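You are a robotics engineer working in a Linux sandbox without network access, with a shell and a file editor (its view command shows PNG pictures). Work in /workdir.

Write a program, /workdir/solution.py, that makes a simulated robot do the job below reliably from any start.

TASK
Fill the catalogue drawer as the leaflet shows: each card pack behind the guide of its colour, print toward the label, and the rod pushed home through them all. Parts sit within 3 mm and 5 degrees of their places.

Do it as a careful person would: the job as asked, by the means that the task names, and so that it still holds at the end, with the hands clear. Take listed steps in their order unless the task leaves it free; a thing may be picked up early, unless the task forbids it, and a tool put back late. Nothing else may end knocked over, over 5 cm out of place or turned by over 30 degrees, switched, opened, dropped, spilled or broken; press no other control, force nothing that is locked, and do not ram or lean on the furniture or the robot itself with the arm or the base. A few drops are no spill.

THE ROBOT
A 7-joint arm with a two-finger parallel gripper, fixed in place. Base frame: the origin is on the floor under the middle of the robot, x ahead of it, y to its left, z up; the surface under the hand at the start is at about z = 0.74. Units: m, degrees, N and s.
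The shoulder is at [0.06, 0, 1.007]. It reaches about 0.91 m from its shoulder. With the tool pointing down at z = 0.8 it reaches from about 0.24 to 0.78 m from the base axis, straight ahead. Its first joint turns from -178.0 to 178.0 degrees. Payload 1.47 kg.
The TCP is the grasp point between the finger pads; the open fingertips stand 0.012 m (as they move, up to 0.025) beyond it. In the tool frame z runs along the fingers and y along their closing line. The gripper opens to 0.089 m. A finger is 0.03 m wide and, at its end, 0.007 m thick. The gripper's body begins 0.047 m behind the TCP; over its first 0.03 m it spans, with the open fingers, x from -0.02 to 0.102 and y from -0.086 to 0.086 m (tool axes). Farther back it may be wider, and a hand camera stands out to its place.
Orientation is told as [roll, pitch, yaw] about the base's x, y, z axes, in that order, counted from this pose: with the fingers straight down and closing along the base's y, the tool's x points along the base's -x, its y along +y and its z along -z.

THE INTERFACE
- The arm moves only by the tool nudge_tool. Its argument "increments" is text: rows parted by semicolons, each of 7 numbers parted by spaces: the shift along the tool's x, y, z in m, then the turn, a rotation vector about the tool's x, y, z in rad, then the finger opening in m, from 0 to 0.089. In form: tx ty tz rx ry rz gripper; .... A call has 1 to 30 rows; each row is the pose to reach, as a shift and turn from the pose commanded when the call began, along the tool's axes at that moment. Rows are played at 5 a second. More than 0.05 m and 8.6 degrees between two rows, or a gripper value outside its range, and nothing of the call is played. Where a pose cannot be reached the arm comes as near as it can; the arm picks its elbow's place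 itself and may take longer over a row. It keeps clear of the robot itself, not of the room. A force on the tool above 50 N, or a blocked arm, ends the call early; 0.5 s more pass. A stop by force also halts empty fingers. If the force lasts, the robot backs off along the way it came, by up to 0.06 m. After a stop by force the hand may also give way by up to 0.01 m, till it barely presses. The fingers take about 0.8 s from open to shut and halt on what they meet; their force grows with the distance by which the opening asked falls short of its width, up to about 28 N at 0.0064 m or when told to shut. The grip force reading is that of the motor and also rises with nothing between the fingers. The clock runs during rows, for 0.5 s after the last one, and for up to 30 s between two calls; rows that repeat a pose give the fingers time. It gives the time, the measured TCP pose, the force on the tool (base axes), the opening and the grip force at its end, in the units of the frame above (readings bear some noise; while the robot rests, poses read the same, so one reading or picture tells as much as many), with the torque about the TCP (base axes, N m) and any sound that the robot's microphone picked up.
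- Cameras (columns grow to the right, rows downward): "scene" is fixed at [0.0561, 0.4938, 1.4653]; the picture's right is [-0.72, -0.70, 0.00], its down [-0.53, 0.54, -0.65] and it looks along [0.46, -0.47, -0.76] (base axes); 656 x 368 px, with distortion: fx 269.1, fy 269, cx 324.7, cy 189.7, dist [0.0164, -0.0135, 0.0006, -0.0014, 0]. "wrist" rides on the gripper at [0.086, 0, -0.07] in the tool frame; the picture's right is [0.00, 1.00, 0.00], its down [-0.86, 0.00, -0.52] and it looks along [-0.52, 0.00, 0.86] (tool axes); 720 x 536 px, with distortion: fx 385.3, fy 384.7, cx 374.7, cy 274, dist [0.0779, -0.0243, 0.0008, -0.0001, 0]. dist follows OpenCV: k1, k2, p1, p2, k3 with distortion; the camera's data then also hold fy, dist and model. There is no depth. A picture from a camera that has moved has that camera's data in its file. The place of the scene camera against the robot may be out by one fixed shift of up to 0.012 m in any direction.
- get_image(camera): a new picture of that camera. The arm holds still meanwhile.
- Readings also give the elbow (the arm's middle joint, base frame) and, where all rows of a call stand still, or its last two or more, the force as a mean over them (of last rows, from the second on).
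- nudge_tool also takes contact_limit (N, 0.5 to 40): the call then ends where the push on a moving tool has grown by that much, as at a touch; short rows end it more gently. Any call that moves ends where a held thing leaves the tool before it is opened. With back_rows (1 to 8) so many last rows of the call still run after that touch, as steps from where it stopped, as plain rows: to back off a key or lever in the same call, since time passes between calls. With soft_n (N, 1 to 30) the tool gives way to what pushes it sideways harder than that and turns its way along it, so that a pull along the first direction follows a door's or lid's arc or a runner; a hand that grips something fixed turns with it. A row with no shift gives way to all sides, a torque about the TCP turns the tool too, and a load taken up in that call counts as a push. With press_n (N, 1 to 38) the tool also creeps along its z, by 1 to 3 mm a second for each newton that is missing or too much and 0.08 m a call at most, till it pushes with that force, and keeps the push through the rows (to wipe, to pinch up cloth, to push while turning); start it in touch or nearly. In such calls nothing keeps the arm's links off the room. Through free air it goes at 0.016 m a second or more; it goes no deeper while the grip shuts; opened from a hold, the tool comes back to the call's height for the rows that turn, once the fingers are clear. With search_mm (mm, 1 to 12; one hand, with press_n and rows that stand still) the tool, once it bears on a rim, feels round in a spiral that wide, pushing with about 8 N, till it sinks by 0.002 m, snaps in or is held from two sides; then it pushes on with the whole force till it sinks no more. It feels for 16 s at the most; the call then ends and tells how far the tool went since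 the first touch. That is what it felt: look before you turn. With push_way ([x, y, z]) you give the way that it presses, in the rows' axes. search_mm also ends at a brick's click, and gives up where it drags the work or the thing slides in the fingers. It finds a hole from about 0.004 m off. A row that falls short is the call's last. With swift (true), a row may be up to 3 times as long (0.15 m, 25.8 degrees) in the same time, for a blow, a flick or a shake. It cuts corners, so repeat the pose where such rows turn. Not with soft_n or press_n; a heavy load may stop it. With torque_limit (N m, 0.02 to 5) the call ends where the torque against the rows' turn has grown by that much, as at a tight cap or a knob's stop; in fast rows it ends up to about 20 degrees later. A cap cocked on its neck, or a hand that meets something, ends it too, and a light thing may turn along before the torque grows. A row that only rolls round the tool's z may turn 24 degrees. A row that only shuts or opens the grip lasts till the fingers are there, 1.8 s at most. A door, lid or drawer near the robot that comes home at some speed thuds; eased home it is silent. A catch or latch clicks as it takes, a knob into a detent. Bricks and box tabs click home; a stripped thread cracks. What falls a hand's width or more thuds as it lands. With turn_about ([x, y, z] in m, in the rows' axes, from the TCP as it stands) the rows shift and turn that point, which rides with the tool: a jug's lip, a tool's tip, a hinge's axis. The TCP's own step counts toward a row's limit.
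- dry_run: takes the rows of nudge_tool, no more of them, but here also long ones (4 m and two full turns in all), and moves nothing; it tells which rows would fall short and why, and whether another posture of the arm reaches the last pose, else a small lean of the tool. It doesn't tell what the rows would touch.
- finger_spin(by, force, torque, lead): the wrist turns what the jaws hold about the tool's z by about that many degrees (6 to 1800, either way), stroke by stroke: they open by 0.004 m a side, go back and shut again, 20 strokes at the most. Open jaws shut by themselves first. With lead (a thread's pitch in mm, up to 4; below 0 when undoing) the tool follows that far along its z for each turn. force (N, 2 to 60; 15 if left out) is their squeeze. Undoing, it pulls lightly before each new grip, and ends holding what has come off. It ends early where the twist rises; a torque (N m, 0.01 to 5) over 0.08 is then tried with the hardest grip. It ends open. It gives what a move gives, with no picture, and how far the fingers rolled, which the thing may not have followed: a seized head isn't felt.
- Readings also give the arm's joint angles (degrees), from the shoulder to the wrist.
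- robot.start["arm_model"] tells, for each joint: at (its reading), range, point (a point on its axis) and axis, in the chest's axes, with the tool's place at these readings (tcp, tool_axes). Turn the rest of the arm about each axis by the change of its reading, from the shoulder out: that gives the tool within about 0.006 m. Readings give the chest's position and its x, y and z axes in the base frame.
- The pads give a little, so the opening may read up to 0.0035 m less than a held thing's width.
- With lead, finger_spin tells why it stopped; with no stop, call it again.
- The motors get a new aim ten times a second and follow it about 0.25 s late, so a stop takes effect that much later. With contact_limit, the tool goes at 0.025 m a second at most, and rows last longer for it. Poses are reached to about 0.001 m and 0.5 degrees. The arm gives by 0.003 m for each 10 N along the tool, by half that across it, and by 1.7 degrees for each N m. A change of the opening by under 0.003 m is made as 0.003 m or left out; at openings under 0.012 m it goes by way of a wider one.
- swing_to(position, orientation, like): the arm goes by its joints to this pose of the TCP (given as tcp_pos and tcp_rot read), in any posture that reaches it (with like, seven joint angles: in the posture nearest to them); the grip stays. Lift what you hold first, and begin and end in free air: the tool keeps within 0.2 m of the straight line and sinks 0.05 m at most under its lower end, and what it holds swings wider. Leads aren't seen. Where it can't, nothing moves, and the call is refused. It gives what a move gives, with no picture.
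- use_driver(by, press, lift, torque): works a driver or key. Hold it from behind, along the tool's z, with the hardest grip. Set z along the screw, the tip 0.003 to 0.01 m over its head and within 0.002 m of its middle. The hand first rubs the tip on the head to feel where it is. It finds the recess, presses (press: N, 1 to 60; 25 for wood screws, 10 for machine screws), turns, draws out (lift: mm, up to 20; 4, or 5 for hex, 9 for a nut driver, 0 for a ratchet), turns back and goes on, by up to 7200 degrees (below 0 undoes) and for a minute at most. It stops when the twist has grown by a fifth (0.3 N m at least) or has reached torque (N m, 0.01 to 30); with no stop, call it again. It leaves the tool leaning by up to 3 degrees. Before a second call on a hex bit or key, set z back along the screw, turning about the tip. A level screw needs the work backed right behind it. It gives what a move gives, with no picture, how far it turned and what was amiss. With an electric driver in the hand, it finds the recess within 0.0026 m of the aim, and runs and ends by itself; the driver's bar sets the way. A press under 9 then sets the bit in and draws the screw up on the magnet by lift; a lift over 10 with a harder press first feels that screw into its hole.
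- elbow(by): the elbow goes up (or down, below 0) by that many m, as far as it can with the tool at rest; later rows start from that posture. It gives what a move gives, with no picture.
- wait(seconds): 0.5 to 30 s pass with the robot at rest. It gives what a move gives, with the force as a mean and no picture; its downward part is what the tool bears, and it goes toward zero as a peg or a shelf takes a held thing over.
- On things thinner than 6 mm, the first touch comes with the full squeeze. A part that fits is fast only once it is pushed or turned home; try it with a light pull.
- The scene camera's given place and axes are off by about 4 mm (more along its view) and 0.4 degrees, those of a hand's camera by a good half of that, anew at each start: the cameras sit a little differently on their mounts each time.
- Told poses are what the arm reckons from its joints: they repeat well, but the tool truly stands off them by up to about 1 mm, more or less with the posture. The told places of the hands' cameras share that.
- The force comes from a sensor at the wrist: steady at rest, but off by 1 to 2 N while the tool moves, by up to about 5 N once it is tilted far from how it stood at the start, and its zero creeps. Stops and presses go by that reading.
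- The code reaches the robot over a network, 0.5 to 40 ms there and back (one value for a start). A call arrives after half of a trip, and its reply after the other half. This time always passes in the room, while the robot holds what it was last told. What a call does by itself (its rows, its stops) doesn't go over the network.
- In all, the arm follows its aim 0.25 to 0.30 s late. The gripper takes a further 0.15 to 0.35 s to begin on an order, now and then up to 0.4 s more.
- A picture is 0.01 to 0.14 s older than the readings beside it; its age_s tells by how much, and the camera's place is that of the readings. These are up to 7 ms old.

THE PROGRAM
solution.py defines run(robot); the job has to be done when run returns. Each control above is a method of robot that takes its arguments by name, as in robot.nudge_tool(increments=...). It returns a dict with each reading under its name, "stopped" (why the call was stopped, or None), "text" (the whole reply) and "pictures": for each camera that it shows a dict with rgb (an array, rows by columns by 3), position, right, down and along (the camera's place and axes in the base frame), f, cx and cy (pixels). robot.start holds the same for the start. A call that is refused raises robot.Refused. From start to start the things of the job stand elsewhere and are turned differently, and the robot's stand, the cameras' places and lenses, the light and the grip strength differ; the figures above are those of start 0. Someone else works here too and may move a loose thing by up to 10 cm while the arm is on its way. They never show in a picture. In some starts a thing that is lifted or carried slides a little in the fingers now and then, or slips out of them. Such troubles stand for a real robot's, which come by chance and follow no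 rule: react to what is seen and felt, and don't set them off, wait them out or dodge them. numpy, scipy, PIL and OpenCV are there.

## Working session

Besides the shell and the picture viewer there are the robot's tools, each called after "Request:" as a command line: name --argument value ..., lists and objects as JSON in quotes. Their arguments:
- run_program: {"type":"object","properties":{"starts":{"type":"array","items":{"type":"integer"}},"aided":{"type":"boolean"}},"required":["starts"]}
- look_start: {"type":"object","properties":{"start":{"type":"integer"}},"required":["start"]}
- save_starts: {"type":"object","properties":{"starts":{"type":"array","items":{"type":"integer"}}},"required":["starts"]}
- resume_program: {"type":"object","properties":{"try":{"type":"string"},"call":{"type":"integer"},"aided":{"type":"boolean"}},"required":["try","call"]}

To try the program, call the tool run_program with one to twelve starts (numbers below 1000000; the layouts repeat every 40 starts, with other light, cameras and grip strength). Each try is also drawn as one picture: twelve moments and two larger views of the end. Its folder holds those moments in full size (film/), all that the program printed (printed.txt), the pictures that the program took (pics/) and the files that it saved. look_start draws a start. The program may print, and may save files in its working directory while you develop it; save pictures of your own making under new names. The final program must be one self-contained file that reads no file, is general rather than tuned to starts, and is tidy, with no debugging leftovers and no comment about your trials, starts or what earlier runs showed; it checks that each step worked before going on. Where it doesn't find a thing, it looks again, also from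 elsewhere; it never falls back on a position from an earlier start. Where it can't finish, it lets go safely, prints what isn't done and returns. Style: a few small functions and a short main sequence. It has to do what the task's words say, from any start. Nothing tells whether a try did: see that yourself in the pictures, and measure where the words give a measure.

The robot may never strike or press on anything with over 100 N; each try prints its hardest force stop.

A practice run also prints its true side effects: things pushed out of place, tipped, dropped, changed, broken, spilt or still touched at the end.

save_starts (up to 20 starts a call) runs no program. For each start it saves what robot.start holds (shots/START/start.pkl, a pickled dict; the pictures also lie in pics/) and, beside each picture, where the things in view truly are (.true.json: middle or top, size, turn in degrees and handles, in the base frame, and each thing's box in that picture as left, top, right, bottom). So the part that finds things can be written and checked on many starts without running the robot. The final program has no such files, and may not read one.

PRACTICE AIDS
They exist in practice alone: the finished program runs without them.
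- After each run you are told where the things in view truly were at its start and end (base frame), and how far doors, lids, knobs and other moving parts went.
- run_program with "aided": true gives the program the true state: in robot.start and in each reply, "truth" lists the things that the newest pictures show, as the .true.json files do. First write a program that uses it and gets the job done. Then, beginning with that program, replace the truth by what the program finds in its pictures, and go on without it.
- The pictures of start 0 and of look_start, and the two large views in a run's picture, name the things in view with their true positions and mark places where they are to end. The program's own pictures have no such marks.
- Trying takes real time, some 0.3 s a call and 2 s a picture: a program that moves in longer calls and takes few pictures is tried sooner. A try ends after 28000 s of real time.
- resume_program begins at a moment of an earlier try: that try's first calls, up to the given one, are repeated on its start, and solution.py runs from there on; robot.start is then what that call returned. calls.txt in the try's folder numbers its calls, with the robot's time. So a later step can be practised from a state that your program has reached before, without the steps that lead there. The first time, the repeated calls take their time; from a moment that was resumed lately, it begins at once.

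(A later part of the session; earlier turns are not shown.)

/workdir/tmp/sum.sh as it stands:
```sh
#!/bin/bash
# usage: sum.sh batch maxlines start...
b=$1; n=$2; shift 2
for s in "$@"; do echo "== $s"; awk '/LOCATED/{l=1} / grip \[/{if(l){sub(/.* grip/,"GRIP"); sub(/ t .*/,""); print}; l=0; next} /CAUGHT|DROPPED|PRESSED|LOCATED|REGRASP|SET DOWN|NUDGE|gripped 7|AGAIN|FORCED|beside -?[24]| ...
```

Request:
run_program --starts '[327,330,312,311,314,315,317,319,321,323,324,325]' --aided true

```text
start 327: the program ran to its end; ended at 867 s after 520 calls; force stops 0; side effects: none; picture: runs/073_start327/film.png
truly, at the start (base frame, m): catalogue drawer middle [0.71, 0.016, 0.787], turned -108.0 degrees; guide card middle [0.548, -0.348, 0.793], turned -112.0 degrees; card pack middle [0.668, 0.388, 0.783], turned -99.0 degrees; guide card middle [0.508, -0.449, 0.793], turned -112.0 degrees; card pack middle [0.478, 0.444, 0.783], turned -92.0 degrees; guide card middle [0.588, -0.248, 0.793], turned -112.0 degrees; card pack middle [0.472, 0.276, 0.783], turned -92.0 degrees; guide card middle [0.534, -0.382, 0.793], turned -112.0 degrees; card pack middle [0.659, 0.333, 0.783], turned -99.0 degrees; guide card middle [0.574, -0.281, 0.793], turned -112.0 degrees; card pack middle [0.474, 0.332, 0.783], turned -92.0 degrees; guide card middle [0.521, -0.415, 0.793], turned -112.0 degrees; card pack middle [0.677, 0.444, 0.783], turned -99.0 degrees; guide card middle [0.561, -0.315, 0.793], turned -112.0 degrees; card pack middle [0.476, 0.388, 0.783], turned -92.0 degrees; follower block middle [0.65, 0.278, 0.785], turned -99.0 degrees
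truly, at the end (base frame, m): catalogue drawer middle [0.711, 0.016, 0.787], turned -95.0 degrees; guide card middle [0.703, -0.086, 0.801], turned -95.0 degrees; card pack middle [0.705, -0.07, 0.791], turned -95.0 degrees; guide card middle [0.705, -0.054, 0.801], turned -95.0 degrees; card pack middle [0.706, -0.037, 0.791], turned -95.0 degrees; guide card middle [0.708, -0.022, 0.801], turned -95.0 degrees; card pack middle [0.709, -0.005, 0.791], turned -95.0 degrees; guide card middle [0.711, 0.01, 0.801], turned -95.0 degrees; card pack middle [0.712, 0.025, 0.791], turned -95.0 degrees; guide card middle [0.713, 0.042, 0.801], turned -95.0 degrees; card pack middle [0.714, 0.058, 0.791], turned -95.0 degrees; guide card middle [0.716, 0.074, 0.801], turned -95.0 degrees; card pack middle [0.717, 0.089, 0.791], turned -93.0 degrees; guide card middle [0.718, 0.106, 0.801], turned -95.0 degrees; card pack middle [0.719, 0.123, 0.791], turned -95.0 degrees; follower block middle [0.721, 0.142, 0.793], turned -95.0 degrees
The drawer is filled and the rod is home.

start 330: the program ran to its end; ended at 698 s after 439 calls; force stops 0; side effects: none; picture: runs/073_start330/film.png
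truly, at the start (base frame, m): catalogue drawer middle [0.589, 0.051, 0.787], turned -77.0 degrees; guide card middle [0.417, -0.278, 0.793], turned -77.0 degrees; card pack middle [0.663, 0.376, 0.783], turned -98.0 degrees; guide card middle [0.441, -0.383, 0.793], turned -77.0 degrees; card pack middle [0.396, 0.424, 0.783], turned -91.0 degrees; guide card middle [0.392, -0.173, 0.793], turned -77.0 degrees; card pack middle [0.394, 0.256, 0.783], turned -91.0 degrees; guide card middle [0.425, -0.313, 0.793], turned -77.0 degrees; card pack middle [0.656, 0.321, 0.783], turned -98.0 degrees; guide card middle [0.4, -0.208, 0.793], turned -77.0 degrees; card pack middle [0.395, 0.312, 0.783], turned -91.0 degrees; guide card middle [0.433, -0.348, 0.793], turned -77.0 degrees; card pack middle [0.671, 0.432, 0.783], turned -98.0 degrees; guide card middle [0.408, -0.243, 0.793], turned -77.0 degrees; card pack middle [0.396, 0.368, 0.783], turned -91.0 degrees; follower block middle [0.648, 0.265, 0.785], turned -98.0 degrees
truly, at the end (base frame, m): catalogue drawer middle [0.589, 0.051, 0.787], turned -77.0 degrees; guide card middle [0.612, -0.048, 0.801], turned -77.0 degrees; card pack middle [0.609, -0.033, 0.791], turned -77.0 degrees; guide card middle [0.605, -0.017, 0.801], turned -77.0 degrees; card pack middle [0.6, -0.001, 0.791], turned -77.0 degrees; guide card middle [0.597, 0.014, 0.801], turned -77.0 degrees; card pack middle [0.594, 0.03, 0.791], turned -77.0 degrees; guide card middle [0.591, 0.045, 0.801], turned -77.0 degrees; card pack middle [0.587, 0.061, 0.791], turned -76.0 degrees; guide card middle [0.583, 0.076, 0.801], turned -77.0 degrees; card pack middle [0.578, 0.092, 0.791], turned -77.0 degrees; guide card middle [0.576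, 0.108, 0.801], turned -77.0 degrees; card pack middle [0.572, 0.123, 0.791], turned -77.0 degrees; guide card middle [0.568, 0.138, 0.801], turned -77.0 degrees; card pack middle [0.564, 0.154, 0.791], turned -77.0 degrees; follower block middle [0.56, 0.174, 0.793], turned -77.0 degrees
The drawer is filled and the rod is home.

start 312: the program ran to its end; ended at 696 s after 438 calls; force stops 0; side effects: none; picture: runs/073_start312/film.png
truly, at the start (base frame, m): catalogue drawer middle [0.663, -0.029, 0.787], turned -99.0 degrees; guide card middle [0.575, -0.363, 0.793], turned -102.0 degrees; card pack middle [0.706, 0.29, 0.783], turned -82.0 degrees; guide card middle [0.552, -0.468, 0.793], turned -102.0 degrees; card pack middle [0.495, 0.394, 0.783], turned -85.0 degrees; guide card middle [0.599, -0.257, 0.793], turned -102.0 degrees; card pack middle [0.509, 0.226, 0.783], turned -85.0 degrees; guide card middle [0.568, -0.398, 0.793], turned -102.0 degrees; card pack middle [0.714, 0.235, 0.783], turned -82.0 degrees; guide card middle [0.591, -0.293, 0.793], turned -102.0 degrees; card pack middle [0.504, 0.282, 0.783], turned -85.0 degrees; guide card middle [0.56, -0.433, 0.793], turned -102.0 degrees; card pack middle [0.698, 0.346, 0.783], turned -82.0 degrees; guide card middle [0.583, -0.328, 0.793], turned -102.0 degrees; card pack middle [0.5, 0.338, 0.783], turned -85.0 degrees; follower block middle [0.722, 0.18, 0.785], turned -82.0 degrees
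truly, at the end (base frame, m): catalogue drawer middle [0.664, -0.029, 0.787], turned -79.0 degrees; guide card middle [0.683, -0.129, 0.801], turned -79.0 degrees; card pack middle [0.681, -0.112, 0.791], turned -79.0 degrees; guide card middle [0.677, -0.097, 0.801], turned -79.0 degrees; card pack middle [0.673, -0.081, 0.791], turned -79.0 degrees; guide card middle [0.671, -0.066, 0.801], turned -79.0 degrees; card pack middle [0.667, -0.05, 0.791], turned -78.0 degrees; guide card middle [0.665, -0.035, 0.801], turned -79.0 degrees; card pack middle [0.662, -0.018, 0.791], turned -79.0 degrees; guide card middle [0.659, -0.003, 0.801], turned -79.0 degrees; card pack middle [0.655, 0.011, 0.791], turned -79.0 degrees; guide card middle [0.652, 0.028, 0.801], turned -79.0 degrees; card pack middle [0.648, 0.045, 0.791], turned -79.0 degrees; guide card middle [0.646, 0.059, 0.801], turned -79.0 degrees; card pack middle [0.642, 0.074, 0.791], turned -79.0 degrees; follower block middle [0.639, 0.095, 0.793], turned -79.0 degrees
The drawer is filled and the rod is home.

start 311: the program ran to its end; ended at 888 s after 535 calls; force stops 0; side effects: none; picture: runs/073_start311/film.png
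truly, at the start (base frame, m): catalogue drawer middle [0.541, -0.002, 0.787], turned -98.0 degrees; guide card middle [0.385, -0.35, 0.793], turned -75.0 degrees; card pack middle [0.552, 0.337, 0.783], turned -86.0 degrees; guide card middle [0.412, -0.455, 0.793], turned -75.0 degrees; card pack middle [0.358, 0.444, 0.783], turned -91.0 degrees; guide card middle [0.357, -0.246, 0.793], turned -75.0 degrees; card pack middle [0.354, 0.276, 0.783], turned -91.0 degrees; guide card middle [0.394, -0.385, 0.793], turned -75.0 degrees; card pack middle [0.556, 0.281, 0.783], turned -86.0 degrees; guide card middle [0.366, -0.281, 0.793], turned -75.0 degrees; card pack middle [0.355, 0.332, 0.783], turned -91.0 degrees; guide card middle [0.403, -0.42, 0.793], turned -75.0 degrees; card pack middle [0.549, 0.393, 0.783], turned -86.0 degrees; guide card middle [0.376, -0.315, 0.793], turned -75.0 degrees; card pack middle [0.357, 0.388, 0.783], turned -91.0 degrees; follower block middle [0.559, 0.225, 0.785], turned -86.0 degrees
truly, at the end (base frame, m): catalogue drawer middle [0.54, -0.001, 0.787], turned -94.0 degrees; guide card middle [0.533, -0.102, 0.801], turned -94.0 degrees; card pack middle [0.535, -0.087, 0.791], turned -94.0 degrees; guide card middle [0.535, -0.071, 0.801], turned -94.0 degrees; card pack middle [0.536, -0.055, 0.791], turned -95.0 degrees; guide card middle [0.537, -0.039, 0.801], turned -94.0 degrees; card pack middle [0.538, -0.023, 0.791], turned -94.0 degrees; guide card middle [0.54, -0.007, 0.801], turned -94.0 degrees; card pack middle [0.542, 0.01, 0.791], turned -94.0 degrees; guide card middle [0.543, 0.025, 0.801], turned -94.0 degrees; card pack middle [0.543, 0.04, 0.791], turned -94.0 degrees; guide card middle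 [0.545, 0.057, 0.801], turned -94.0 degrees; card pack middle [0.545, 0.072, 0.791], turned -94.0 degrees; guide card middle [0.546, 0.089, 0.801], turned -94.0 degrees; card pack middle [0.547, 0.105, 0.791], turned -94.0 degrees; follower block middle [0.549, 0.125, 0.793], turned -94.0 degrees
The drawer is filled and the rod is home.

start 314: the program ran to its end; ended at 867 s after 502 calls; force stops 0; side effects: none; picture: runs/073_start314/film.png
truly, at the start (base frame, m): catalogue drawer middle [0.516, -0.091, 0.787], turned -95.0 degrees; guide card middle [0.347, -0.439, 0.793], turned -91.0 degrees; card pack middle [0.59, 0.284, 0.783], turned -113.0 degrees; guide card middle [0.346, -0.547, 0.793], turned -91.0 degrees; card pack middle [0.354, 0.323, 0.783], turned -97.0 degrees; guide card middle [0.349, -0.331, 0.793], turned -91.0 degrees; card pack middle [0.334, 0.156, 0.783], turned -97.0 degrees; guide card middle [0.347, -0.475, 0.793], turned -91.0 degrees; card pack middle [0.569, 0.232, 0.783], turned -113.0 degrees; guide card middle [0.348, -0.367, 0.793], turned -91.0 degrees; card pack middle [0.341, 0.212, 0.783], turned -97.0 degrees; guide card middle [0.346, -0.511, 0.793], turned -91.0 degrees; card pack middle [0.612, 0.335, 0.783], turned -113.0 degrees; guide card middle [0.348, -0.403, 0.793], turned -91.0 degrees; card pack middle [0.347, 0.267, 0.783], turned -97.0 degrees; follower block middle [0.547, 0.18, 0.785], turned -113.0 degrees
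truly, at the end (base frame, m): catalogue drawer middle [0.516, -0.091, 0.787], turned -96.0 degrees; guide card middle [0.507, -0.192, 0.801], turned -96.0 degrees; card pack middle [0.509, -0.175, 0.791], turned -96.0 degrees; guide card middle [0.509, -0.161, 0.801], turned -96.0 degrees; card pack middle [0.51, -0.143, 0.791], turned -96.0 degrees; guide card middle [0.513, -0.129, 0.801], turned -96.0 degrees; card pack middle [0.514, -0.113, 0.791], turned -95.0 degrees; guide card middle [0.516, -0.097, 0.801], turned -96.0 degrees; card pack middle [0.518, -0.08, 0.791], turned -95.0 degrees; guide card middle [0.518, -0.065, 0.801], turned -95.0 degrees; card pack middle [0.519, -0.05, 0.791], turned -96.0 degrees; guide card middle [0.521, -0.033, 0.801], turned -96.0 degrees; card pack middle [0.523, -0.017, 0.791], turned -96.0 degrees; guide card middle [0.524, -0.001, 0.801], turned -96.0 degrees; card pack middle [0.525, 0.013, 0.791], turned -95.0 degrees; follower block middle [0.528, 0.035, 0.793], turned -95.0 degrees
The drawer is filled and the rod is home.

start 315: the program ran to its end; ended at 757 s after 467 calls; force stops 0; side effects: none; picture: runs/073_start315/film.png
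truly, at the start (base frame, m): catalogue drawer middle [0.535, -0.005, 0.787], turned -92.0 degrees; guide card middle [0.518, -0.351, 0.793], turned -122.0 degrees; card pack middle [0.615, 0.337, 0.783], turned -98.0 degrees; guide card middle [0.461, -0.442, 0.793], turned -122.0 degrees; card pack middle [0.381, 0.424, 0.783], turned -90.0 degrees; guide card middle [0.575, -0.259, 0.793], turned -122.0 degrees; card pack middle [0.382, 0.256, 0.783], turned -90.0 degrees; guide card middle [0.499, -0.381, 0.793], turned -122.0 degrees; card pack middle [0.608, 0.281, 0.783], turned -98.0 degrees; guide card middle [0.556, -0.29, 0.793], turned -122.0 degrees; card pack middle [0.382, 0.312, 0.783], turned -90.0 degrees; guide card middle [0.48, -0.412, 0.793], turned -122.0 degrees; card pack middle [0.623, 0.392, 0.783], turned -98.0 degrees; guide card middle [0.537, -0.32, 0.793], turned -122.0 degrees; card pack middle [0.381, 0.368, 0.783], turned -90.0 degrees; follower block middle [0.6, 0.226, 0.785], turned -98.0 degrees
truly, at the end (base frame, m): catalogue drawer middle [0.535, -0.005, 0.787], turned -114.0 degrees; guide card middle [0.495, -0.098, 0.801], turned -114.0 degrees; card pack middle [0.502, -0.083, 0.791], turned -114.0 degrees; guide card middle [0.508, -0.069, 0.801], turned -114.0 degrees; card pack middle [0.514, -0.053, 0.791], turned -113.0 degrees; guide card middle [0.521, -0.04, 0.801], turned -114.0 degrees; card pack middle [0.527, -0.025, 0.791], turned -114.0 degrees; guide card middle [0.534, -0.01, 0.801], turned -114.0 degrees; card pack middle [0.541, 0.005, 0.791], turned -114.0 degrees; guide card middle [0.547, 0.019, 0.801], turned -114.0 degrees; card pack middle [0.551, 0.033, 0.791], turned -114.0 degrees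; guide card middle [0.559, 0.049, 0.801], turned -114.0 degrees; card pack middle [0.565, 0.064, 0.791], turned -114.0 degrees; guide card middle [0.572, 0.078, 0.801], turned -114.0 degrees; card pack middle [0.578, 0.092, 0.791], turned -113.0 degrees; follower block middle [0.586, 0.112, 0.793], turned -114.0 degrees
The drawer is filled and the rod is home.

start 317: the program ran to its end; ended at 800 s after 494 calls; force stops 0; side effects: none; picture: runs/073_start317/film.png
truly, at the start (base frame, m): catalogue drawer middle [0.523, 0.305, 0.787], turned -38.0 degrees; guide card middle [0.697, 0.023, 0.793], turned -31.0 degrees; card pack middle [0.333, 0.665, 0.783], turned -61.0 degrees; guide card middle [0.79, -0.032, 0.793], turned -31.0 degrees; card pack middle [0.096, 0.541, 0.783], turned -46.0 degrees; guide card middle [0.603, 0.077, 0.793], turned -31.0 degrees; card pack middle [0.214, 0.42, 0.783], turned -46.0 degrees; guide card middle [0.728, 0.004, 0.793], turned -31.0 degrees; card pack middle [0.36, 0.616, 0.783], turned -61.0 degrees; guide card middle [0.634, 0.059, 0.793], turned -31.0 degrees; card pack middle [0.174, 0.46, 0.783], turned -46.0 degrees; guide card middle [0.759, -0.014, 0.793], turned -31.0 degrees; card pack middle [0.306, 0.714, 0.783], turned -61.0 degrees; guide card middle [0.666, 0.041, 0.793], turned -31.0 degrees; card pack middle [0.135, 0.501, 0.783], turned -46.0 degrees; follower block middle [0.388, 0.567, 0.785], turned -61.0 degrees
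truly, at the end (base frame, m): catalogue drawer middle [0.521, 0.304, 0.787], turned -37.0 degrees; guide card middle [0.602, 0.243, 0.801], turned -37.0 degrees; card pack middle [0.59, 0.253, 0.791], turned -38.0 degrees; guide card middle [0.577, 0.262, 0.801], turned -37.0 degrees; card pack middle [0.563, 0.271, 0.791], turned -37.0 degrees; guide card middle [0.551, 0.282, 0.801], turned -37.0 degrees; card pack middle [0.539, 0.291, 0.791], turned -37.0 degrees; guide card middle [0.526, 0.301, 0.801], turned -37.0 degrees; card pack middle [0.514, 0.311, 0.791], turned -37.0 degrees; guide card middle [0.501, 0.321, 0.801], turned -37.0 degrees; card pack middle [0.487, 0.329, 0.791], turned -37.0 degrees; guide card middle [0.475, 0.339, 0.801], turned -37.0 degrees; card pack middle [0.464, 0.349, 0.791], turned -37.0 degrees; guide card middle [0.45, 0.359, 0.801], turned -37.0 degrees; card pack middle [0.438, 0.369, 0.791], turned -38.0 degrees; follower block middle [0.421, 0.379, 0.793], turned -38.0 degrees
The drawer is filled and the rod is home.

start 319: the program ran to its end; ended at 693 s after 444 calls; force stops 0; side effects: none; picture: runs/073_start319/film.png
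truly, at the start (base frame, m): catalogue drawer middle [0.576, -0.043, 0.787], turned -90.0 degrees; guide card middle [0.574, -0.352, 0.793], turned -94.0 degrees; card pack middle [0.642, 0.324, 0.783], turned -82.0 degrees; guide card middle [0.568, -0.46, 0.793], turned -94.0 degrees; card pack middle [0.44, 0.389, 0.783], turned -86.0 degrees; guide card middle [0.581, -0.244, 0.793], turned -94.0 degrees; card pack middle [0.451, 0.221, 0.783], turned -86.0 degrees; guide card middle [0.572, -0.388, 0.793], turned -94.0 degrees; card pack middle [0.65, 0.268, 0.783], turned -82.0 degrees; guide card middle [0.579, -0.28, 0.793], turned -94.0 degrees; card pack middle [0.447, 0.277, 0.783], turned -86.0 degrees; guide card middle [0.57, -0.424, 0.793], turned -94.0 degrees; card pack middle [0.634, 0.379, 0.783], turned -82.0 degrees; guide card middle [0.577, -0.316, 0.793], turned -94.0 degrees; card pack middle [0.443, 0.333, 0.783], turned -86.0 degrees; follower block middle [0.658, 0.213, 0.785], turned -82.0 degrees
truly, at the end (base frame, m): catalogue drawer middle [0.607, -0.033, 0.787], turned -68.0 degrees; guide card middle [0.645, -0.127, 0.801], turned -68.0 degrees; card pack middle [0.64, -0.111, 0.791], turned -68.0 degrees; guide card middle [0.634, -0.097, 0.801], turned -68.0 degrees; card pack middle [0.626, -0.083, 0.791], turned -68.0 degrees; guide card middle [0.622, -0.068, 0.801], turned -68.0 degrees; card pack middle [0.615, -0.052, 0.791], turned -67.0 degrees; guide card middle [0.609, -0.038, 0.801], turned -68.0 degrees; card pack middle [0.604, -0.023, 0.791], turned -68.0 degrees; guide card middle [0.598, -0.008, 0.801], turned -68.0 degrees; card pack middle [0.59, 0.007, 0.791], turned -67.0 degrees; guide card middle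 [0.584, 0.021, 0.801], turned -68.0 degrees; card pack middle [0.579, 0.036, 0.791], turned -68.0 degrees; guide card middle [0.573, 0.051, 0.801], turned -68.0 degrees; card pack middle [0.567, 0.065, 0.791], turned -67.0 degrees; follower block middle [0.559, 0.085, 0.793], turned -68.0 degrees
The drawer is filled and the rod is home.

start 321: the program ran to its end; ended at 719 s after 445 calls; force stops 0; side effects: none; picture: runs/073_start321/film.png
truly, at the start (base frame, m): catalogue drawer middle [0.652, -0.034, 0.787], turned -88.0 degrees; guide card middle [0.546, -0.384, 0.793], turned -98.0 degrees; card pack middle [0.67, 0.307, 0.783], turned -92.0 degrees; guide card middle [0.531, -0.491, 0.793], turned -98.0 degrees; card pack middle [0.441, 0.343, 0.783], turned -92.0 degrees; guide card middle [0.561, -0.277, 0.793], turned -98.0 degrees; card pack middle [0.435, 0.176, 0.783], turned -92.0 degrees; guide card middle [0.541, -0.419, 0.793], turned -98.0 degrees; card pack middle [0.667, 0.251, 0.783], turned -92.0 degrees; guide card middle [0.556, -0.312, 0.793], turned -98.0 degrees; card pack middle [0.437, 0.232, 0.783], turned -92.0 degrees; guide card middle [0.536, -0.455, 0.793], turned -98.0 degrees; card pack middle [0.672, 0.363, 0.783], turned -92.0 degrees; guide card middle [0.551, -0.348, 0.793], turned -98.0 degrees; card pack middle [0.439, 0.288, 0.783], turned -92.0 degrees; follower block middle [0.665, 0.195, 0.785], turned -92.0 degrees
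truly, at the end (base frame, m): catalogue drawer middle [0.652, -0.034, 0.787], turned -86.0 degrees; guide card middle [0.659, -0.136, 0.801], turned -86.0 degrees; card pack middle [0.659, -0.119, 0.791], turned -86.0 degrees; guide card middle [0.657, -0.104, 0.801], turned -86.0 degrees; card pack middle [0.656, -0.088, 0.791], turned -86.0 degrees; guide card middle [0.655, -0.072, 0.801], turned -86.0 degrees; card pack middle [0.653, -0.056, 0.791], turned -85.0 degrees; guide card middle [0.653, -0.04, 0.801], turned -86.0 degrees; card pack middle [0.652, -0.023, 0.791], turned -86.0 degrees; guide card middle [0.65, -0.008, 0.801], turned -86.0 degrees; card pack middle [0.648, 0.007, 0.791], turned -86.0 degrees; guide card middle [0.648, 0.024, 0.801], turned -86.0 degrees; card pack middle [0.646, 0.039, 0.791], turned -86.0 degrees; guide card middle [0.645, 0.056, 0.801], turned -86.0 degrees; card pack middle [0.644, 0.069, 0.791], turned -86.0 degrees; follower block middle [0.642, 0.091, 0.793], turned -86.0 degrees
The drawer is filled and the rod is home.

start 323: the program ran to its end; ended at 704 s after 446 calls; force stops 0; side effects: none; picture: runs/073_start323/film.png
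truly, at the start (base frame, m): catalogue drawer middle [0.63, -0.039, 0.787], turned -75.0 degrees; guide card middle [0.561, -0.371, 0.793], turned -118.0 degrees; card pack middle [0.678, 0.31, 0.783], turned -108.0 degrees; guide card middle [0.511, -0.467, 0.793], turned -118.0 degrees; card pack middle [0.421, 0.357, 0.783], turned -90.0 degrees; guide card middle [0.612, -0.276, 0.793], turned -118.0 degrees; card pack middle [0.421, 0.189, 0.783], turned -90.0 degrees; guide card middle [0.544, -0.403, 0.793], turned -118.0 degrees; card pack middle [0.66, 0.257, 0.783], turned -108.0 degrees; guide card middle [0.595, -0.308, 0.793], turned -118.0 degrees; card pack middle [0.421, 0.245, 0.783], turned -90.0 degrees; guide card middle [0.528, -0.435, 0.793], turned -118.0 degrees; card pack middle [0.695, 0.364, 0.783], turned -108.0 degrees; guide card middle [0.578, -0.339, 0.793], turned -118.0 degrees; card pack middle [0.421, 0.301, 0.783], turned -90.0 degrees; follower block middle [0.643, 0.204, 0.785], turned -108.0 degrees
truly, at the end (base frame, m): catalogue drawer middle [0.631, -0.039, 0.787], turned -69.0 degrees; guide card middle [0.667, -0.134, 0.801], turned -69.0 degrees; card pack middle [0.661, -0.118, 0.791], turned -69.0 degrees; guide card middle [0.655, -0.104, 0.801], turned -69.0 degrees; card pack middle [0.648, -0.087, 0.791], turned -69.0 degrees; guide card middle [0.644, -0.074, 0.801], turned -69.0 degrees; card pack middle [0.638, -0.059, 0.791], turned -68.0 degrees; guide card middle [0.633, -0.044, 0.801], turned -69.0 degrees; card pack middle [0.628, -0.029, 0.791], turned -69.0 degrees; guide card middle [0.621, -0.014, 0.801], turned -69.0 degrees; card pack middle [0.615, 0.001, 0.791], turned -69.0 degrees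; guide card middle [0.61, 0.016, 0.801], turned -69.0 degrees; card pack middle [0.604, 0.03, 0.791], turned -69.0 degrees; guide card middle [0.598, 0.046, 0.801], turned -69.0 degrees; card pack middle [0.592, 0.061, 0.791], turned -69.0 degrees; follower block middle [0.585, 0.08, 0.793], turned -69.0 degrees
The drawer is filled and the rod is home.

start 324: the program ran to its end; ended at 743 s after 458 calls; force stops 0; side effects: none; picture: runs/073_start324/film.png
truly, at the start (base frame, m): catalogue drawer middle [0.57, -0.052, 0.787], turned -102.0 degrees; guide card middle [0.449, -0.413, 0.793], turned -99.0 degrees; card pack middle [0.618, 0.29, 0.783], turned -84.0 degrees; guide card middle [0.433, -0.52, 0.793], turned -99.0 degrees; card pack middle [0.375, 0.346, 0.783], turned -85.0 degrees; guide card middle [0.466, -0.307, 0.793], turned -99.0 degrees; card pack middle [0.389, 0.179, 0.783], turned -85.0 degrees; guide card middle [0.444, -0.449, 0.793], turned -99.0 degrees; card pack middle [0.625, 0.234, 0.783], turned -84.0 degrees; guide card middle [0.46, -0.342, 0.793], turned -99.0 degrees; card pack middle [0.384, 0.234, 0.783], turned -85.0 degrees; guide card middle [0.438, -0.484, 0.793], turned -99.0 degrees; card pack middle [0.612, 0.346, 0.783], turned -84.0 degrees; guide card middle [0.455, -0.378, 0.793], turned -99.0 degrees; card pack middle [0.38, 0.29, 0.783], turned -85.0 degrees; follower block middle [0.631, 0.179, 0.785], turned -84.0 degrees
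truly, at the end (base frame, m): catalogue drawer middle [0.571, -0.053, 0.787], turned -88.0 degrees; guide card middle [0.575, -0.154, 0.801], turned -88.0 degrees; card pack middle [0.574, -0.136, 0.791], turned -88.0 degrees; guide card middle [0.574, -0.122, 0.801], turned -88.0 degrees; card pack middle [0.572, -0.105, 0.791], turned -88.0 degrees; guide card middle [0.572, -0.09, 0.801], turned -88.0 degrees; card pack middle [0.57, -0.073, 0.791], turned -88.0 degrees; guide card middle [0.571, -0.059, 0.801], turned -88.0 degrees; card pack middle [0.571, -0.042, 0.791], turned -88.0 degrees; guide card middle [0.569, -0.026, 0.801], turned -88.0 degrees; card pack middle [0.568, -0.01, 0.791], turned -88.0 degrees; guide card middle [0.569, 0.006, 0.801], turned -88.0 degrees; card pack middle [0.568, 0.021, 0.791], turned -87.0 degrees; guide card middle [0.567, 0.038, 0.801], turned -88.0 degrees; card pack middle [0.567, 0.053, 0.791], turned -88.0 degrees; follower block middle [0.565, 0.074, 0.793], turned -88.0 degrees
The drawer is filled and the rod is home.

start 325: the program ran to its end; ended at 678 s after 427 calls; force stops 0; side effects: none; picture: runs/073_start325/film.png
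truly, at the start (base frame, m): catalogue drawer middle [0.687, -0.081, 0.787], turned -95.0 degrees; guide card middle [0.525, -0.402, 0.793], turned -82.0 degrees; card pack middle [0.683, 0.245, 0.783], turned -90.0 degrees; guide card middle [0.54, -0.509, 0.793], turned -82.0 degrees; card pack middle [0.492, 0.317, 0.783], turned -85.0 degrees; guide card middle [0.51, -0.295, 0.793], turned -82.0 degrees; card pack middle [0.506, 0.149, 0.783], turned -85.0 degrees; guide card middle [0.53, -0.438, 0.793], turned -82.0 degrees; card pack middle [0.683, 0.189, 0.783], turned -90.0 degrees; guide card middle [0.515, -0.331, 0.793], turned -82.0 degrees; card pack middle [0.502, 0.205, 0.783], turned -85.0 degrees; guide card middle [0.535, -0.473, 0.793], turned -82.0 degrees; card pack middle [0.683, 0.301, 0.783], turned -90.0 degrees; guide card middle [0.52, -0.366, 0.793], turned -82.0 degrees; card pack middle [0.497, 0.261, 0.783], turned -85.0 degrees; follower block middle [0.684, 0.133, 0.785], turned -90.0 degrees
truly, at the end (base frame, m): catalogue drawer middle [0.688, -0.081, 0.787], turned -95.0 degrees; guide card middle [0.679, -0.182, 0.801], turned -95.0 degrees; card pack middle [0.681, -0.167, 0.791], turned -95.0 degrees; guide card middle [0.682, -0.15, 0.801], turned -95.0 degrees; card pack middle [0.682, -0.136, 0.791], turned -95.0 degrees; guide card middle [0.685, -0.119, 0.801], turned -95.0 degrees; card pack middle [0.686, -0.104, 0.791], turned -96.0 degrees; guide card middle [0.687, -0.087, 0.801], turned -95.0 degrees; card pack middle [0.689, -0.072, 0.791], turned -95.0 degrees; guide card middle [0.691, -0.055, 0.801], turned -95.0 degrees; card pack middle [0.691, -0.04, 0.791], turned -95.0 degrees; guide card middle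 [0.693, -0.023, 0.801], turned -95.0 degrees; card pack middle [0.695, -0.01, 0.791], turned -96.0 degrees; guide card middle [0.695, 0.009, 0.801], turned -95.0 degrees; card pack middle [0.697, 0.023, 0.791], turned -95.0 degrees; follower block middle [0.699, 0.045, 0.793], turned -95.0 degrees
The drawer is filled and the rod is home.
```

```bash
cd /workdir && python tmp/tol.py 073; tmp/sum.sh 073 40 327 330 312 311 314 315 317 319 321 323 324 325 | grep -v "^FORCED\|^PRESSED\|^$" | cut -c1-260; grep -h "rod in\|rod on\|rod plan\|pushed" runs/073_*/log.txt | cut -c1-200
```

```text
311 seen [ 0.1  0.7  0.3 -0.7  0.7  0.9 -0.2  0.3] filled [ 0.1  0.1  0.1 -1.1  0.9  0.8 -0.2  0.2] end [ 0.1  0.1  0.1 -1.1  0.9  0.8 -0.2  0.2] g -0.1
312 seen [-0.5 -0.2 -0.3 -0.3  1.0 -0.6  0.3  0.4] filled [-1.3 -1.2 -0.8 -1.2  1.0 -1.7  0.7  0.0] end [-1.3 -1.2 -0.8 -1.2  1.0 -1.7  0.7  0.0] g -0.3
314 seen [-1.0 -0.7  0.7 -0.5  0.7 -0.2  0.5 -0.5] filled [-1.7 -1.7  0.1 -1.1  0.9 -0.3  1.6 -0.1] end None g None
315 seen [-0.5 -0.4  0.5 -0.3  1.2 -0.6 -0.2 -0.7] filled [-1.3 -1.6 -0.5 -1.6  0.8 -1.2 -0.1 -1.1] end None g None
317 seen [ 0.1  0.0  0.3  0.5  0.2  1.7  0.0  1.2] filled [-0.2 -0.6  0.2  0.2 -0.2  1.4  0.6  1.5] end [-0.2 -0.6  0.2  0.2 -0.2  1.4  0.6  1.5] g -0.2
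319 seen [-0.4  0.0 -0.3  0.4 -0.5 -0.0 -0.2 -0.2] filled [-0.4 -0.5 -0.5 -0.4 -1.5 -0.5  0.2 -0.9] end [-1.3 -0.5 -1.4 -0.4 -1.5 -0.5  0.2 -0.9] g -0.5
321 seen [-0.1  0.1  0.3 -0.7  0.4  0.2  1.6  0.7] filled [-0.7  0.1  0.0 -1.0  0.8  0.8  2.7  1.1] end [-0.7  0.1  0.0 -1.0  0.8  0.8  2.7  1.1] g 0.0
323 seen [-0.1 -1.6 -0.3  0.1 -0.4  0.7 -0.7 -0.7] filled [-1.5 -3.1 -0.8 -0.4 -1.1 -0.1 -1.3 -1.1] end [-1.5 -3.1 -0.8 -0.4 -1.1 -0.1 -1.3 -1.1] g -0.8
324 seen [-1.2 -0.6 -0.6 -0.2  0.1  0.3  0.1  0.6] filled [-2.9 -2.0 -2.1 -1.0 -1.1 -0.1 -0.1 -0.6] end [-2.9 -2.0 -2.1 -1.0 -1.1 -0.1 -0.1 -0.6] g -0.9
325 seen [ 0.1  1.3  0.6  0.8  1.2  1.9  1.5 -0.1] filled [ 0.3  1.3  1.1  0.9  0.9  2.7  1.6  0.0] end [ 0.3  1.3  1.1  0.9  0.9  2.7  1.6  0.0] g -0.3
327 seen [-0.1 -0.1 -0.7  1.1  0.1  0.5 -1.8 -0.3] filled [ 0.2 -0.8 -0.9  1.9 -0.1  0.8 -1.3  0.1] end [ 0.2 -0.8 -0.9  0.9 -0.1  0.8 -1.3  0.1] g 0.0
330 seen [ 0.3 -0.1 -0.4  0.1  0.5 -0.0 -0.1 -0.5] filled [ 0.3 -0.9 -0.4 -0.2 -0.4  0.0  0.0  0.1] end [ 0.3 -0.9 -0.4 -0.2 -0.4  0.0  0.0  0.1] g -0.0
seen [-0.2 -0.1 -0.1  0.1  0.3  0.6  0.0  0.1] [ 0.4  0.7  0.4  0.6  0.5  0.7  0.9  0.6]
filled [-0.6 -0.7 -0.4 -0.2 -0.1  0.4  0.3  0.0] [ 1.0  1.2  0.8  1.0  0.9  1.1  1.2  0.8]
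end [-0.7 -0.7 -0.5 -0.3 -0.1  0.4  0.3  0.0] [ 1.0  1.2  0.8  0.8  0.9  1.1  1.2  0.8]
guides [-0.4 -0.3 -0.2 -0.1 -0.3 -0.4 -0.3] [ 0.4  0.4  0.4  0.3  0.4  0.4  0.5]
== 327
CAUGHT orange pack 44 | down 1 | LOC 0.9 0.43 [704 -101 834] [0.1 -0 -94] | GRIP [0. -44 61] [180 0. 90] |  beside -4 |  beside -2
CAUGHT green pack 51 | down 2 | LOC 0.82 0.47 [693 -99 834] [-0 0.1 -94] | GRIP [0. -44 66] [180 0. 90]
== 330
== 312
== 311
DROPPED stopped in row 5: [403 -416 959] 242
FAILED a part slipped out of the fingers | LOC 0.72 0.11 [402 -417 765] [-0 27 -75] | GRIP [0. 38 81] [180 -30 90] | LOC 0.73 0.11 [402 -416 766] [0.1 26 -75] | GRIP [0. 44 73] [180 -20 90]
CAUGHT green guide 74 | down 34 | LOC 0.74 0.14 [569 -98 789] [31 13 -93] | GRIP [0. 50 39] [180 0. 90]
== 314
DROPPED stopped in row 14: [492 -72 961] 139 heard: thud
FAILED a part slipped out of the fingers | LOC 0.98 0.61 [484 -61 755] [-163 -90 0.] | REGRASP 75 [180 -15 -73] [-90 -23 180] | GRIP [-6 16 37] [-90 0. 75] |  gripped 76 17 [-0, 0.4, 2] | down 0.6 | LOC 0.84 0.35 [544 -192 815] [-89 -24 84] | GRIP [0. -38 39] 
== 315
AGAIN drawer 0.9 [-33 79] -1
== 317
== 319
== 321
== 323
== 324
== 325
rod plan (0, 15, 0)
   rod in 150.17619577665485 [0.2, -0.1, -0.5] [0.02, 0.03, 0.0]
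   rod on [-0.3, 0.5, -1.4] [-0.12, -0.03, 0.0]
   pushed 272.0 [0.4, -0.8, -0.2]
rod plan (0, 0, 30)
   rod in 149.96843144311322 [-1.8, -1.5, -2.5] [-0.15, 0.02, 0.09]
   rod on [-1.1, -1.4, -2.8] [-0.18, 0.0, 0.08]
   pushed 272.5 [-0.5, -0.9, 0.0]
rod plan (0, 0, 0)
   rod in 149.73823916735722 [0.5, 0.5, -2.3] [-0.21, 0.09, 0.0]
   rod on [0.3, 1.1, -1.9] [-0.24, 0.09, 0.01]
   pushed 272.7 [0.6, 0.2, -0.2]
rod plan (0, 0, 0)
   rod in 149.7938539578078 [0.4, -0.8, -1.7] [0.06, 0.13, -0.01]
   rod on [1.1, -0.3, -1.0] [-0.01, 0.19, -0.05]
   pushed 272.9 [0.6, -1.4, 0.0]
rod plan (0, 15, 15)
   rod in 150.34762238723164 [-1.3, -2.3, -3.1] [-0.01, -0.21, 0.1]
   rod on [-1.7, -2.4, -1.0] [0.06, -0.13, 0.11]
   pushed 272.3 [-0.3, -1.2, -0.1]
rod plan (0, 0, 30)
   rod in 150.394256180831 [-2.1, -3.0, -3.2] [-0.07, -0.1, 0.12]
   rod on [-1.5, -1.8, -1.0] [-0.08, -0.07, 0.07]
   pushed 273.0 [0.4, -1.5, 0.2]
rod plan (0, 0, 15)
   rod in 150.0435974348275 [0.2, 0.4, -0.7] [-0.1, 0.05, -0.02]
   rod on [0.2, 0.4, -1.0] [-0.21, 0.06, -0.02]
   pushed 272.3 [-0.8, -0.3, 0.3]
rod plan (0, 0, 30)
   rod in 151.07244989642584 [-2.3, 0.2, -4.2] [-0.3, -0.19, -0.04]
   rod on [-1.2, 1.2, -1.9] [-0.25, -0.2, -0.1]
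   pushed 272.9 [-0.7, 0.6, -1.0]
rod plan (0, 0, 0)
   rod in 149.8407342391058 [0.4, -0.4, -0.8] [0.05, 0.03, 0.0]
   rod on [-0.1, -0.6, -1.2] [-0.02, -0.04, 0.0]
   pushed 272.4 [0.0, -1.4, 0.8]
rod plan (0, 0, 15)
   rod in 149.83920349899236 [-3.7, 0.4, -0.3] [-0.12, 0.09, 0.17]
   rod on [-1.2, 0.0, -2.8] [-0.28, 0.06, 0.04]
   pushed 272.3 [0.2, 0.0, 0.3]
rod plan (0, 0, 15)
   rod in 150.29684201159995 [0.1, 1.0, -2.8] [-0.18, 0.02, -0.01]
   rod on [0.2, 0.7, -2.2] [-0.17, 0.04, 0.01]
   pushed 273.0 [0.6, -3.2, -1.0]
rod plan (0, 0, 0)
   rod in 149.77429812561564 [-0.6, -0.3, -1.7] [0.01, -0.09, 0.01]
   rod on [-0.2, -0.6, -1.5] [-0.03, -0.1, -0.02]
   pushed 273.4 [0.5, -4.6, -0.4]
```

```bash
cd /workdir/src && cat e_parts.py
```

```text
from d_job import *


# ---------------------------------------------------------------- guides and packs

# How far below its top a part may be held, and how far over its place it may then be let go. The fingers don't fit
# between two guides, so a pack has to fall the last bit, and the farther it falls, the more it jumps aside.
HOLDS = {'follower': [(24, 20), (14, 36)], 'pack': [(14, 21), (9, 21), (9, 28), (9, 36)],
         'guide': [(depth, 36) for depth in (36, 27, 19, 11, 2, 7, -6, -11)]}


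def place_of(name):
    """Where a part belongs, in the drawer's frame."""
    if name == 'follower':
        return pose(-126.5, 0, 14)
    colour, kind = name.split()
    return pose(SLOTS[list(TABS).index(colour)] - (15.5 if colour == 'white' else 16) * (kind == 'pack'), 0, 14)


def height_for(part):
    """How high the fingertips go with a part: one that lay loose may hang down from them."""
    return SWING if part.carrier is None else CARRY


def top_at(part, y):
    return max([part.size[2]] + [box[5] for box in part.boxes if box[2] < y < box[3]])


def from_above(tool):
    return tool[2, 2] < -0.15


def opening_for(width):
    return width + (6 if width > 40 else 10)


def can_take(arm, desk, part, grip, width):
    """Tells whether the hand gets to a grip and away from it. At a part's edges, the fingers may bear on its bed."""
    tool, opening, spare = part.pose @ grip, opening_for(width), 4.5 * (width > 40)
    return from_above(tool) and not any(part.meets(fingers(opening), backed(tool, z), 1) for z in (0, 20, 45)) and \
        all(clear(backed(tool, z), opening, desk.things, part, part.margin) for z in (spare, 20, 45)) and \
        arm.reaches(tool, pose(z=TABLE + 70 - lowest(part.boxes, part.pose)) @ backed(tool, 60))


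def ranked(options, effort, failures):
    """The options from easy to hard, shuffled a little after each failure so that it isn't just repeated."""
    random = np.random.default_rng(failures)
    return sorted(options, key=lambda option: effort(option) + random.uniform(0, 15 * failures))


def plan_grip(arm, desk, part):
    """The best pose of the tool on a part, and how far above its place the part has to be let go; or None."""
    (thickness, _, top), goal = part.size, desk.drawer.pose @ place_of(part.name)
    turns = {side: max(abs(heading_of(place @ fingertips(0, 0, 0, 90 * side, 0)) - azimuth(place))
                       for place in (part.pose, goal)) for side in (1, -1)}
    options = itertools.product((1, -1), (-50, -40, -30, -20, -15, -10, 0, 10, 15, 20, 30, 40, 50),
                                (0, -3, 3, -20, 20, -38, 38, -44, 44, -50, 50))

    def effort(option):
        side, lean, y = option
        slant = 1 + (part.pose @ fingertips(0, 0, 0, 90 * side, lean))[2, 2]
        return abs(lean - 4) + abs(y) / 2 + max(turns[side] - 90, 0) / 2 + 100 * slant ** 2

    for (depth, most), (side, lean, y) in itertools.product(HOLDS[part.kind], ranked(options, effort, part.fumbles)):
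        grip = fingertips(0, y, top - depth, 90 * side, lean)
        if top - depth > min(top_at(part, y - 15), top_at(part, y + 15)) - 7 or not from_above(part.pose @ grip):
            continue
        lifts = (z for z in itertools.count() if clear(pose(z=z) @ goal @ grip, thickness + 6, desk.things, part))
        if clear(pose(z=most) @ goal @ grip, thickness + 6, desk.things, part) and \
                can_take(arm, desk, part, grip, thickness) and \
                arm.reaches(goal @ grip, raised(goal @ grip, height_for(part))):
            return grip, next(lifts)
    return None


def see_in_stand(arm, desk, part, grip):
    """Looks at a part from over its grip. Tells whether it stands in its stand."""
    for _ in range(3):
        arm.opening = 89.0
        arm.travel(raised(part.pose @ grip, CARRY))
        view = arm.picture()
        if stands_still(arm, desk, part.carrier, view):
            quality = fit(part, [view], desk.things, (1.5, 1 * (part.kind != 'guide'), 0, 0, 1, 1), (4, 3, 2))
            snap(part.name, arm, desk)  # dbg
            log('   part', round(quality, 2))  # dbg
            part.move_to(pose(*apply(part.pose, (0, 0, 60))[:2], TABLE + 6, yaw=yaw_of(part.pose)))
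            return quality > 0.4
    return False


def fetch(arm, part, grip, width):
    """Takes a part and draws it out. Returns False if the hand meets something or doesn't get hold of the part."""
    log(part.name, 'grip', apply(grip, (0, 0, 25)), angles_of(grip), 't', arm.state['time_s'])  # dbg
    tool, opening = part.pose @ grip, opening_for(width)
    arm.opening = opening
    arm.travel(backed(tool, 60), height_for(part))
    arm.move(tool, step=5, contact_limit=5)
    held = apart(arm.pose, tool) < 7 and arm.take(part, grip, width)
    if not held:
        part.fumbles += 1
        arm.grip(opening)
    arm.move(backed(arm.aim, 30), step=8)
    return held


def set_down(arm, desk, part, place):
    """Stands the held part at a place in the drawer's frame and draws the hand back."""
    tool = desk.drawer.pose @ place @ inv(part.place)
    arm.travel(arm.lifted(backed(tool, 50), SWING), SWING)
    arm.move(backed(tool, 50), backed(tool, -4), step=3, contact_limit=3)
    log('SET DOWN', part.name, (arm.pose - tool)[:3, 3], arm.state['force'])  # dbg
    arm.grip(opening_for(arm.held))
    part.carrier, part.place = None, desk.drawer.pose @ place
    arm.move(backed(arm.aim, 50), step=10)


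def hold_at(desk, part, x=0.0, y=0.0, z=0.0, tilt=0.0):
    """The tool's pose with the held part off its place, its foot at height z and tilted about its leading corner."""
    half, x = part.boxes[0][3], place_of(part.name)[0, 3] + x
    return desk.drawer.pose @ pose(x, y + half, z, -tilt) @ pose(y=-half) @ inv(part.place)


def offset(desk, part):
    """Where a part is, from its place."""
    return inv(desk.drawer.pose @ place_of(part.name)) @ part.pose


def see_hold(desk, part, view):
    """Fits the held part to a picture, and tells whether it fits. Only a pack's top shows how it has slid."""
    held = part.place
    if part.kind == 'pack':
        shifts = [(0, y + 1.2 * roll, 0, roll) for roll in (0, -5, 5, -10, 10) for y in (0, -6, 6)]
        firm = fit(part, [view], desk.things, (1, 1, 1, 0.5, 0, 0.5), (4, 3)) + 0.05, part.place
        slid = best_fit(part, [view], desk.things, (1, 4, 3, 3, 0, 0.5), shifts, reaches=(12, 8, 4, 3)), part.place
        quality, part.place = max(firm, slid, key=lambda result: result[0])
        fits = quality > (0.63 if apart(held, part.place) < 2 else 0.7)
    else:
        fits = fit(part, [view], desk.things, (1.5, 0, 0, 0, 0, 0.4), reaches=(8, 5, 3, 2)) > 0.45
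    log('   hand', round(quality, 2) if part.kind == 'pack' else fits, (inv(held) @ part.place)[:3, 3], angles_of(inv(held) @ part.place))  # dbg
    if not fits:
        part.place = held
    return fits


def lower_guide(arm, desk, guide, bottom):
    """Sets one corner of the held guide into its groove, feels for the groove's end, and levels the guide."""
    at = functools.partial(hold_at, desk, guide)
    arm.move(at(0, -1.8, 105, 5), step=10)
    for x, touch in ((0, 1.5), (0.45, 2.5), (-0.45, 2.5)):
        if not arm.move(at(2 * x, -1.8, 68, 5), step=5, contact_limit=4):
            return
        if arm.move(at(2 * x, -1.8, 62, 5), at(x, -1.8, 58, 5), step=2, contact_limit=5) and \
                not arm.move(at(x, 4, 58, 5), step=0.8, contact_limit=touch):
            y = apply(offset(desk, guide), (0, 67, 0))[1] - 67
            log('   corner True', x, round(y, 1))  # dbg
            if abs(y) < 3 and arm.move(at(x, y + 1, 55, 4), at(x, y + 0.6, 49), step=2, contact_limit=8):
                arm.move(at(x, y + 0.3, bottom), step=5, contact_limit=8)
                return


def lower_block(arm, desk, part, bottom):
    """Lowers the follower, or a pack past its guide's label. If it lands on a side, tries a little beside that."""
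    at = functools.partial(hold_at, desk, part)
    aside, x = (0, 0, 0.8, -0.8)[part.misses % 4], 2 if part.name == 'follower' else 0.5
    arm.move(at(aside, 0, 112), step=10)
    if arm.move(at(aside, 0, 102), at(1.2, 0, 96), at(1.2, 0, 85), at(x, 0, 69), step=4, contact_limit=5):
        for y in (0, 2, -2, 4, -4):
            if arm.move(at(x, y, 68), at(x, y, 58), at(0, y, bottom), step=4, contact_limit=5):
                log('   beside', y)  # dbg
                return


def put(arm, desk, part, lift):
    """Puts the held part into its place. Returns False if it has slid in the fingers or catches."""
    for _ in range(4):
        arm.travel(arm.lifted(hold_at(desk, part), CARRY + 12))
        view = arm.picture()
        snap(part.name, arm, desk)  # dbg
        if stands_still(arm, desk, desk.drawer, view):
            break
    if see_hold(desk, part, view) or part.kind != 'pack':
        (lower_guide if part.kind == 'guide' else lower_block)(arm, desk, part, 14.5 + lift)
    log('   down', offset(desk, part)[:3, 3], angles_of(offset(desk, part)), arm.state['force'])  # dbg
    if offset(desk, part)[2, 3] > max(lift + 3, 25):
        return False
    arm.grip(part.size[0] + (2 if part.kind == 'pack' else 6))
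    part.carrier, part.place = desk.drawer, place_of(part.name)
    arm.move(raised(arm.aim, 125), step=15)
    return True


def put_aside(arm, desk, part):
    """Stands the held part at the drawer's front, where it can be taken anew."""
    def effort(place):
        tool = desk.drawer.pose @ place @ inv(part.place)
        return not arm.reaches(tool, pose(z=50) @ tool), place[0, 0] < 0, -tool[:2, 2] @ tool[:2, 3]

    log('CAUGHT', part.name, offset(desk, part)[2, 3].round(1))  # dbg
    part.misses += 1
    arm.move(raised(arm.aim, 140), step=8)
    set_down(arm, desk, part, min(ASKEW if part.kind == 'guide' else (ON_FRONT, ON_FRONT @ pose(yaw=180)), key=effort))


def is_seated(arm, desk, part):
    """Looks at a part from the front, where its height shows."""
    place = place_of(part.name)
    arm.opening = 89.0
    arm.travel(pose(*45 * desk.drawer.pose[:3, 0]) @ raised(arm.aim, CARRY))
    view = arm.picture()
    stands_still(arm, desk, desk.drawer, view)
    quality = fit(part, [view], desk.things, (3, 2, 3, 1, 1, 1))
    snap(part.name, arm, desk)  # dbg
    shift = offset(desk, part)
    log('   placed', round(quality, 2), shift[:3, 3], angles_of(shift))  # dbg
    seated = quality > 0.5 and apart(place, part.place) < 2.8
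    part.place = place @ pose(*shift[:2, 3] * seated * (part.kind != 'guide'))
    return seated


def press_down(arm, desk, part):
    """Presses on a part near both its ends with the shut fingers. Tells whether it is at its full depth then."""
    gaps = []
    for y in (-45, 45, -45):
        tools = [part.pose @ fingertips(0, y, top_at(part, y) + 15 * np.sin(np.radians(lean)), heading, lean)
                 for lean in (0, 15, 30) for heading in (90, -90)]
        tool = next((tool for tool in tools if arm.reaches(tool, raised(tool, 150))), None)
        if tool is None:
            return False
        arm.opening = 0
        arm.travel(raised(tool, 150), 150)
        arm.move(pose(z=-3) @ tool, step=3, contact_limit=6)
        gaps.append((arm.pose - tool)[2, 3])
    log('PRESSED', part.name, np.round(gaps, 1))  # dbg
    arm.move(raised(arm.aim, 150), step=15)
    return np.abs(gaps[1:]).max() < 2.5
```

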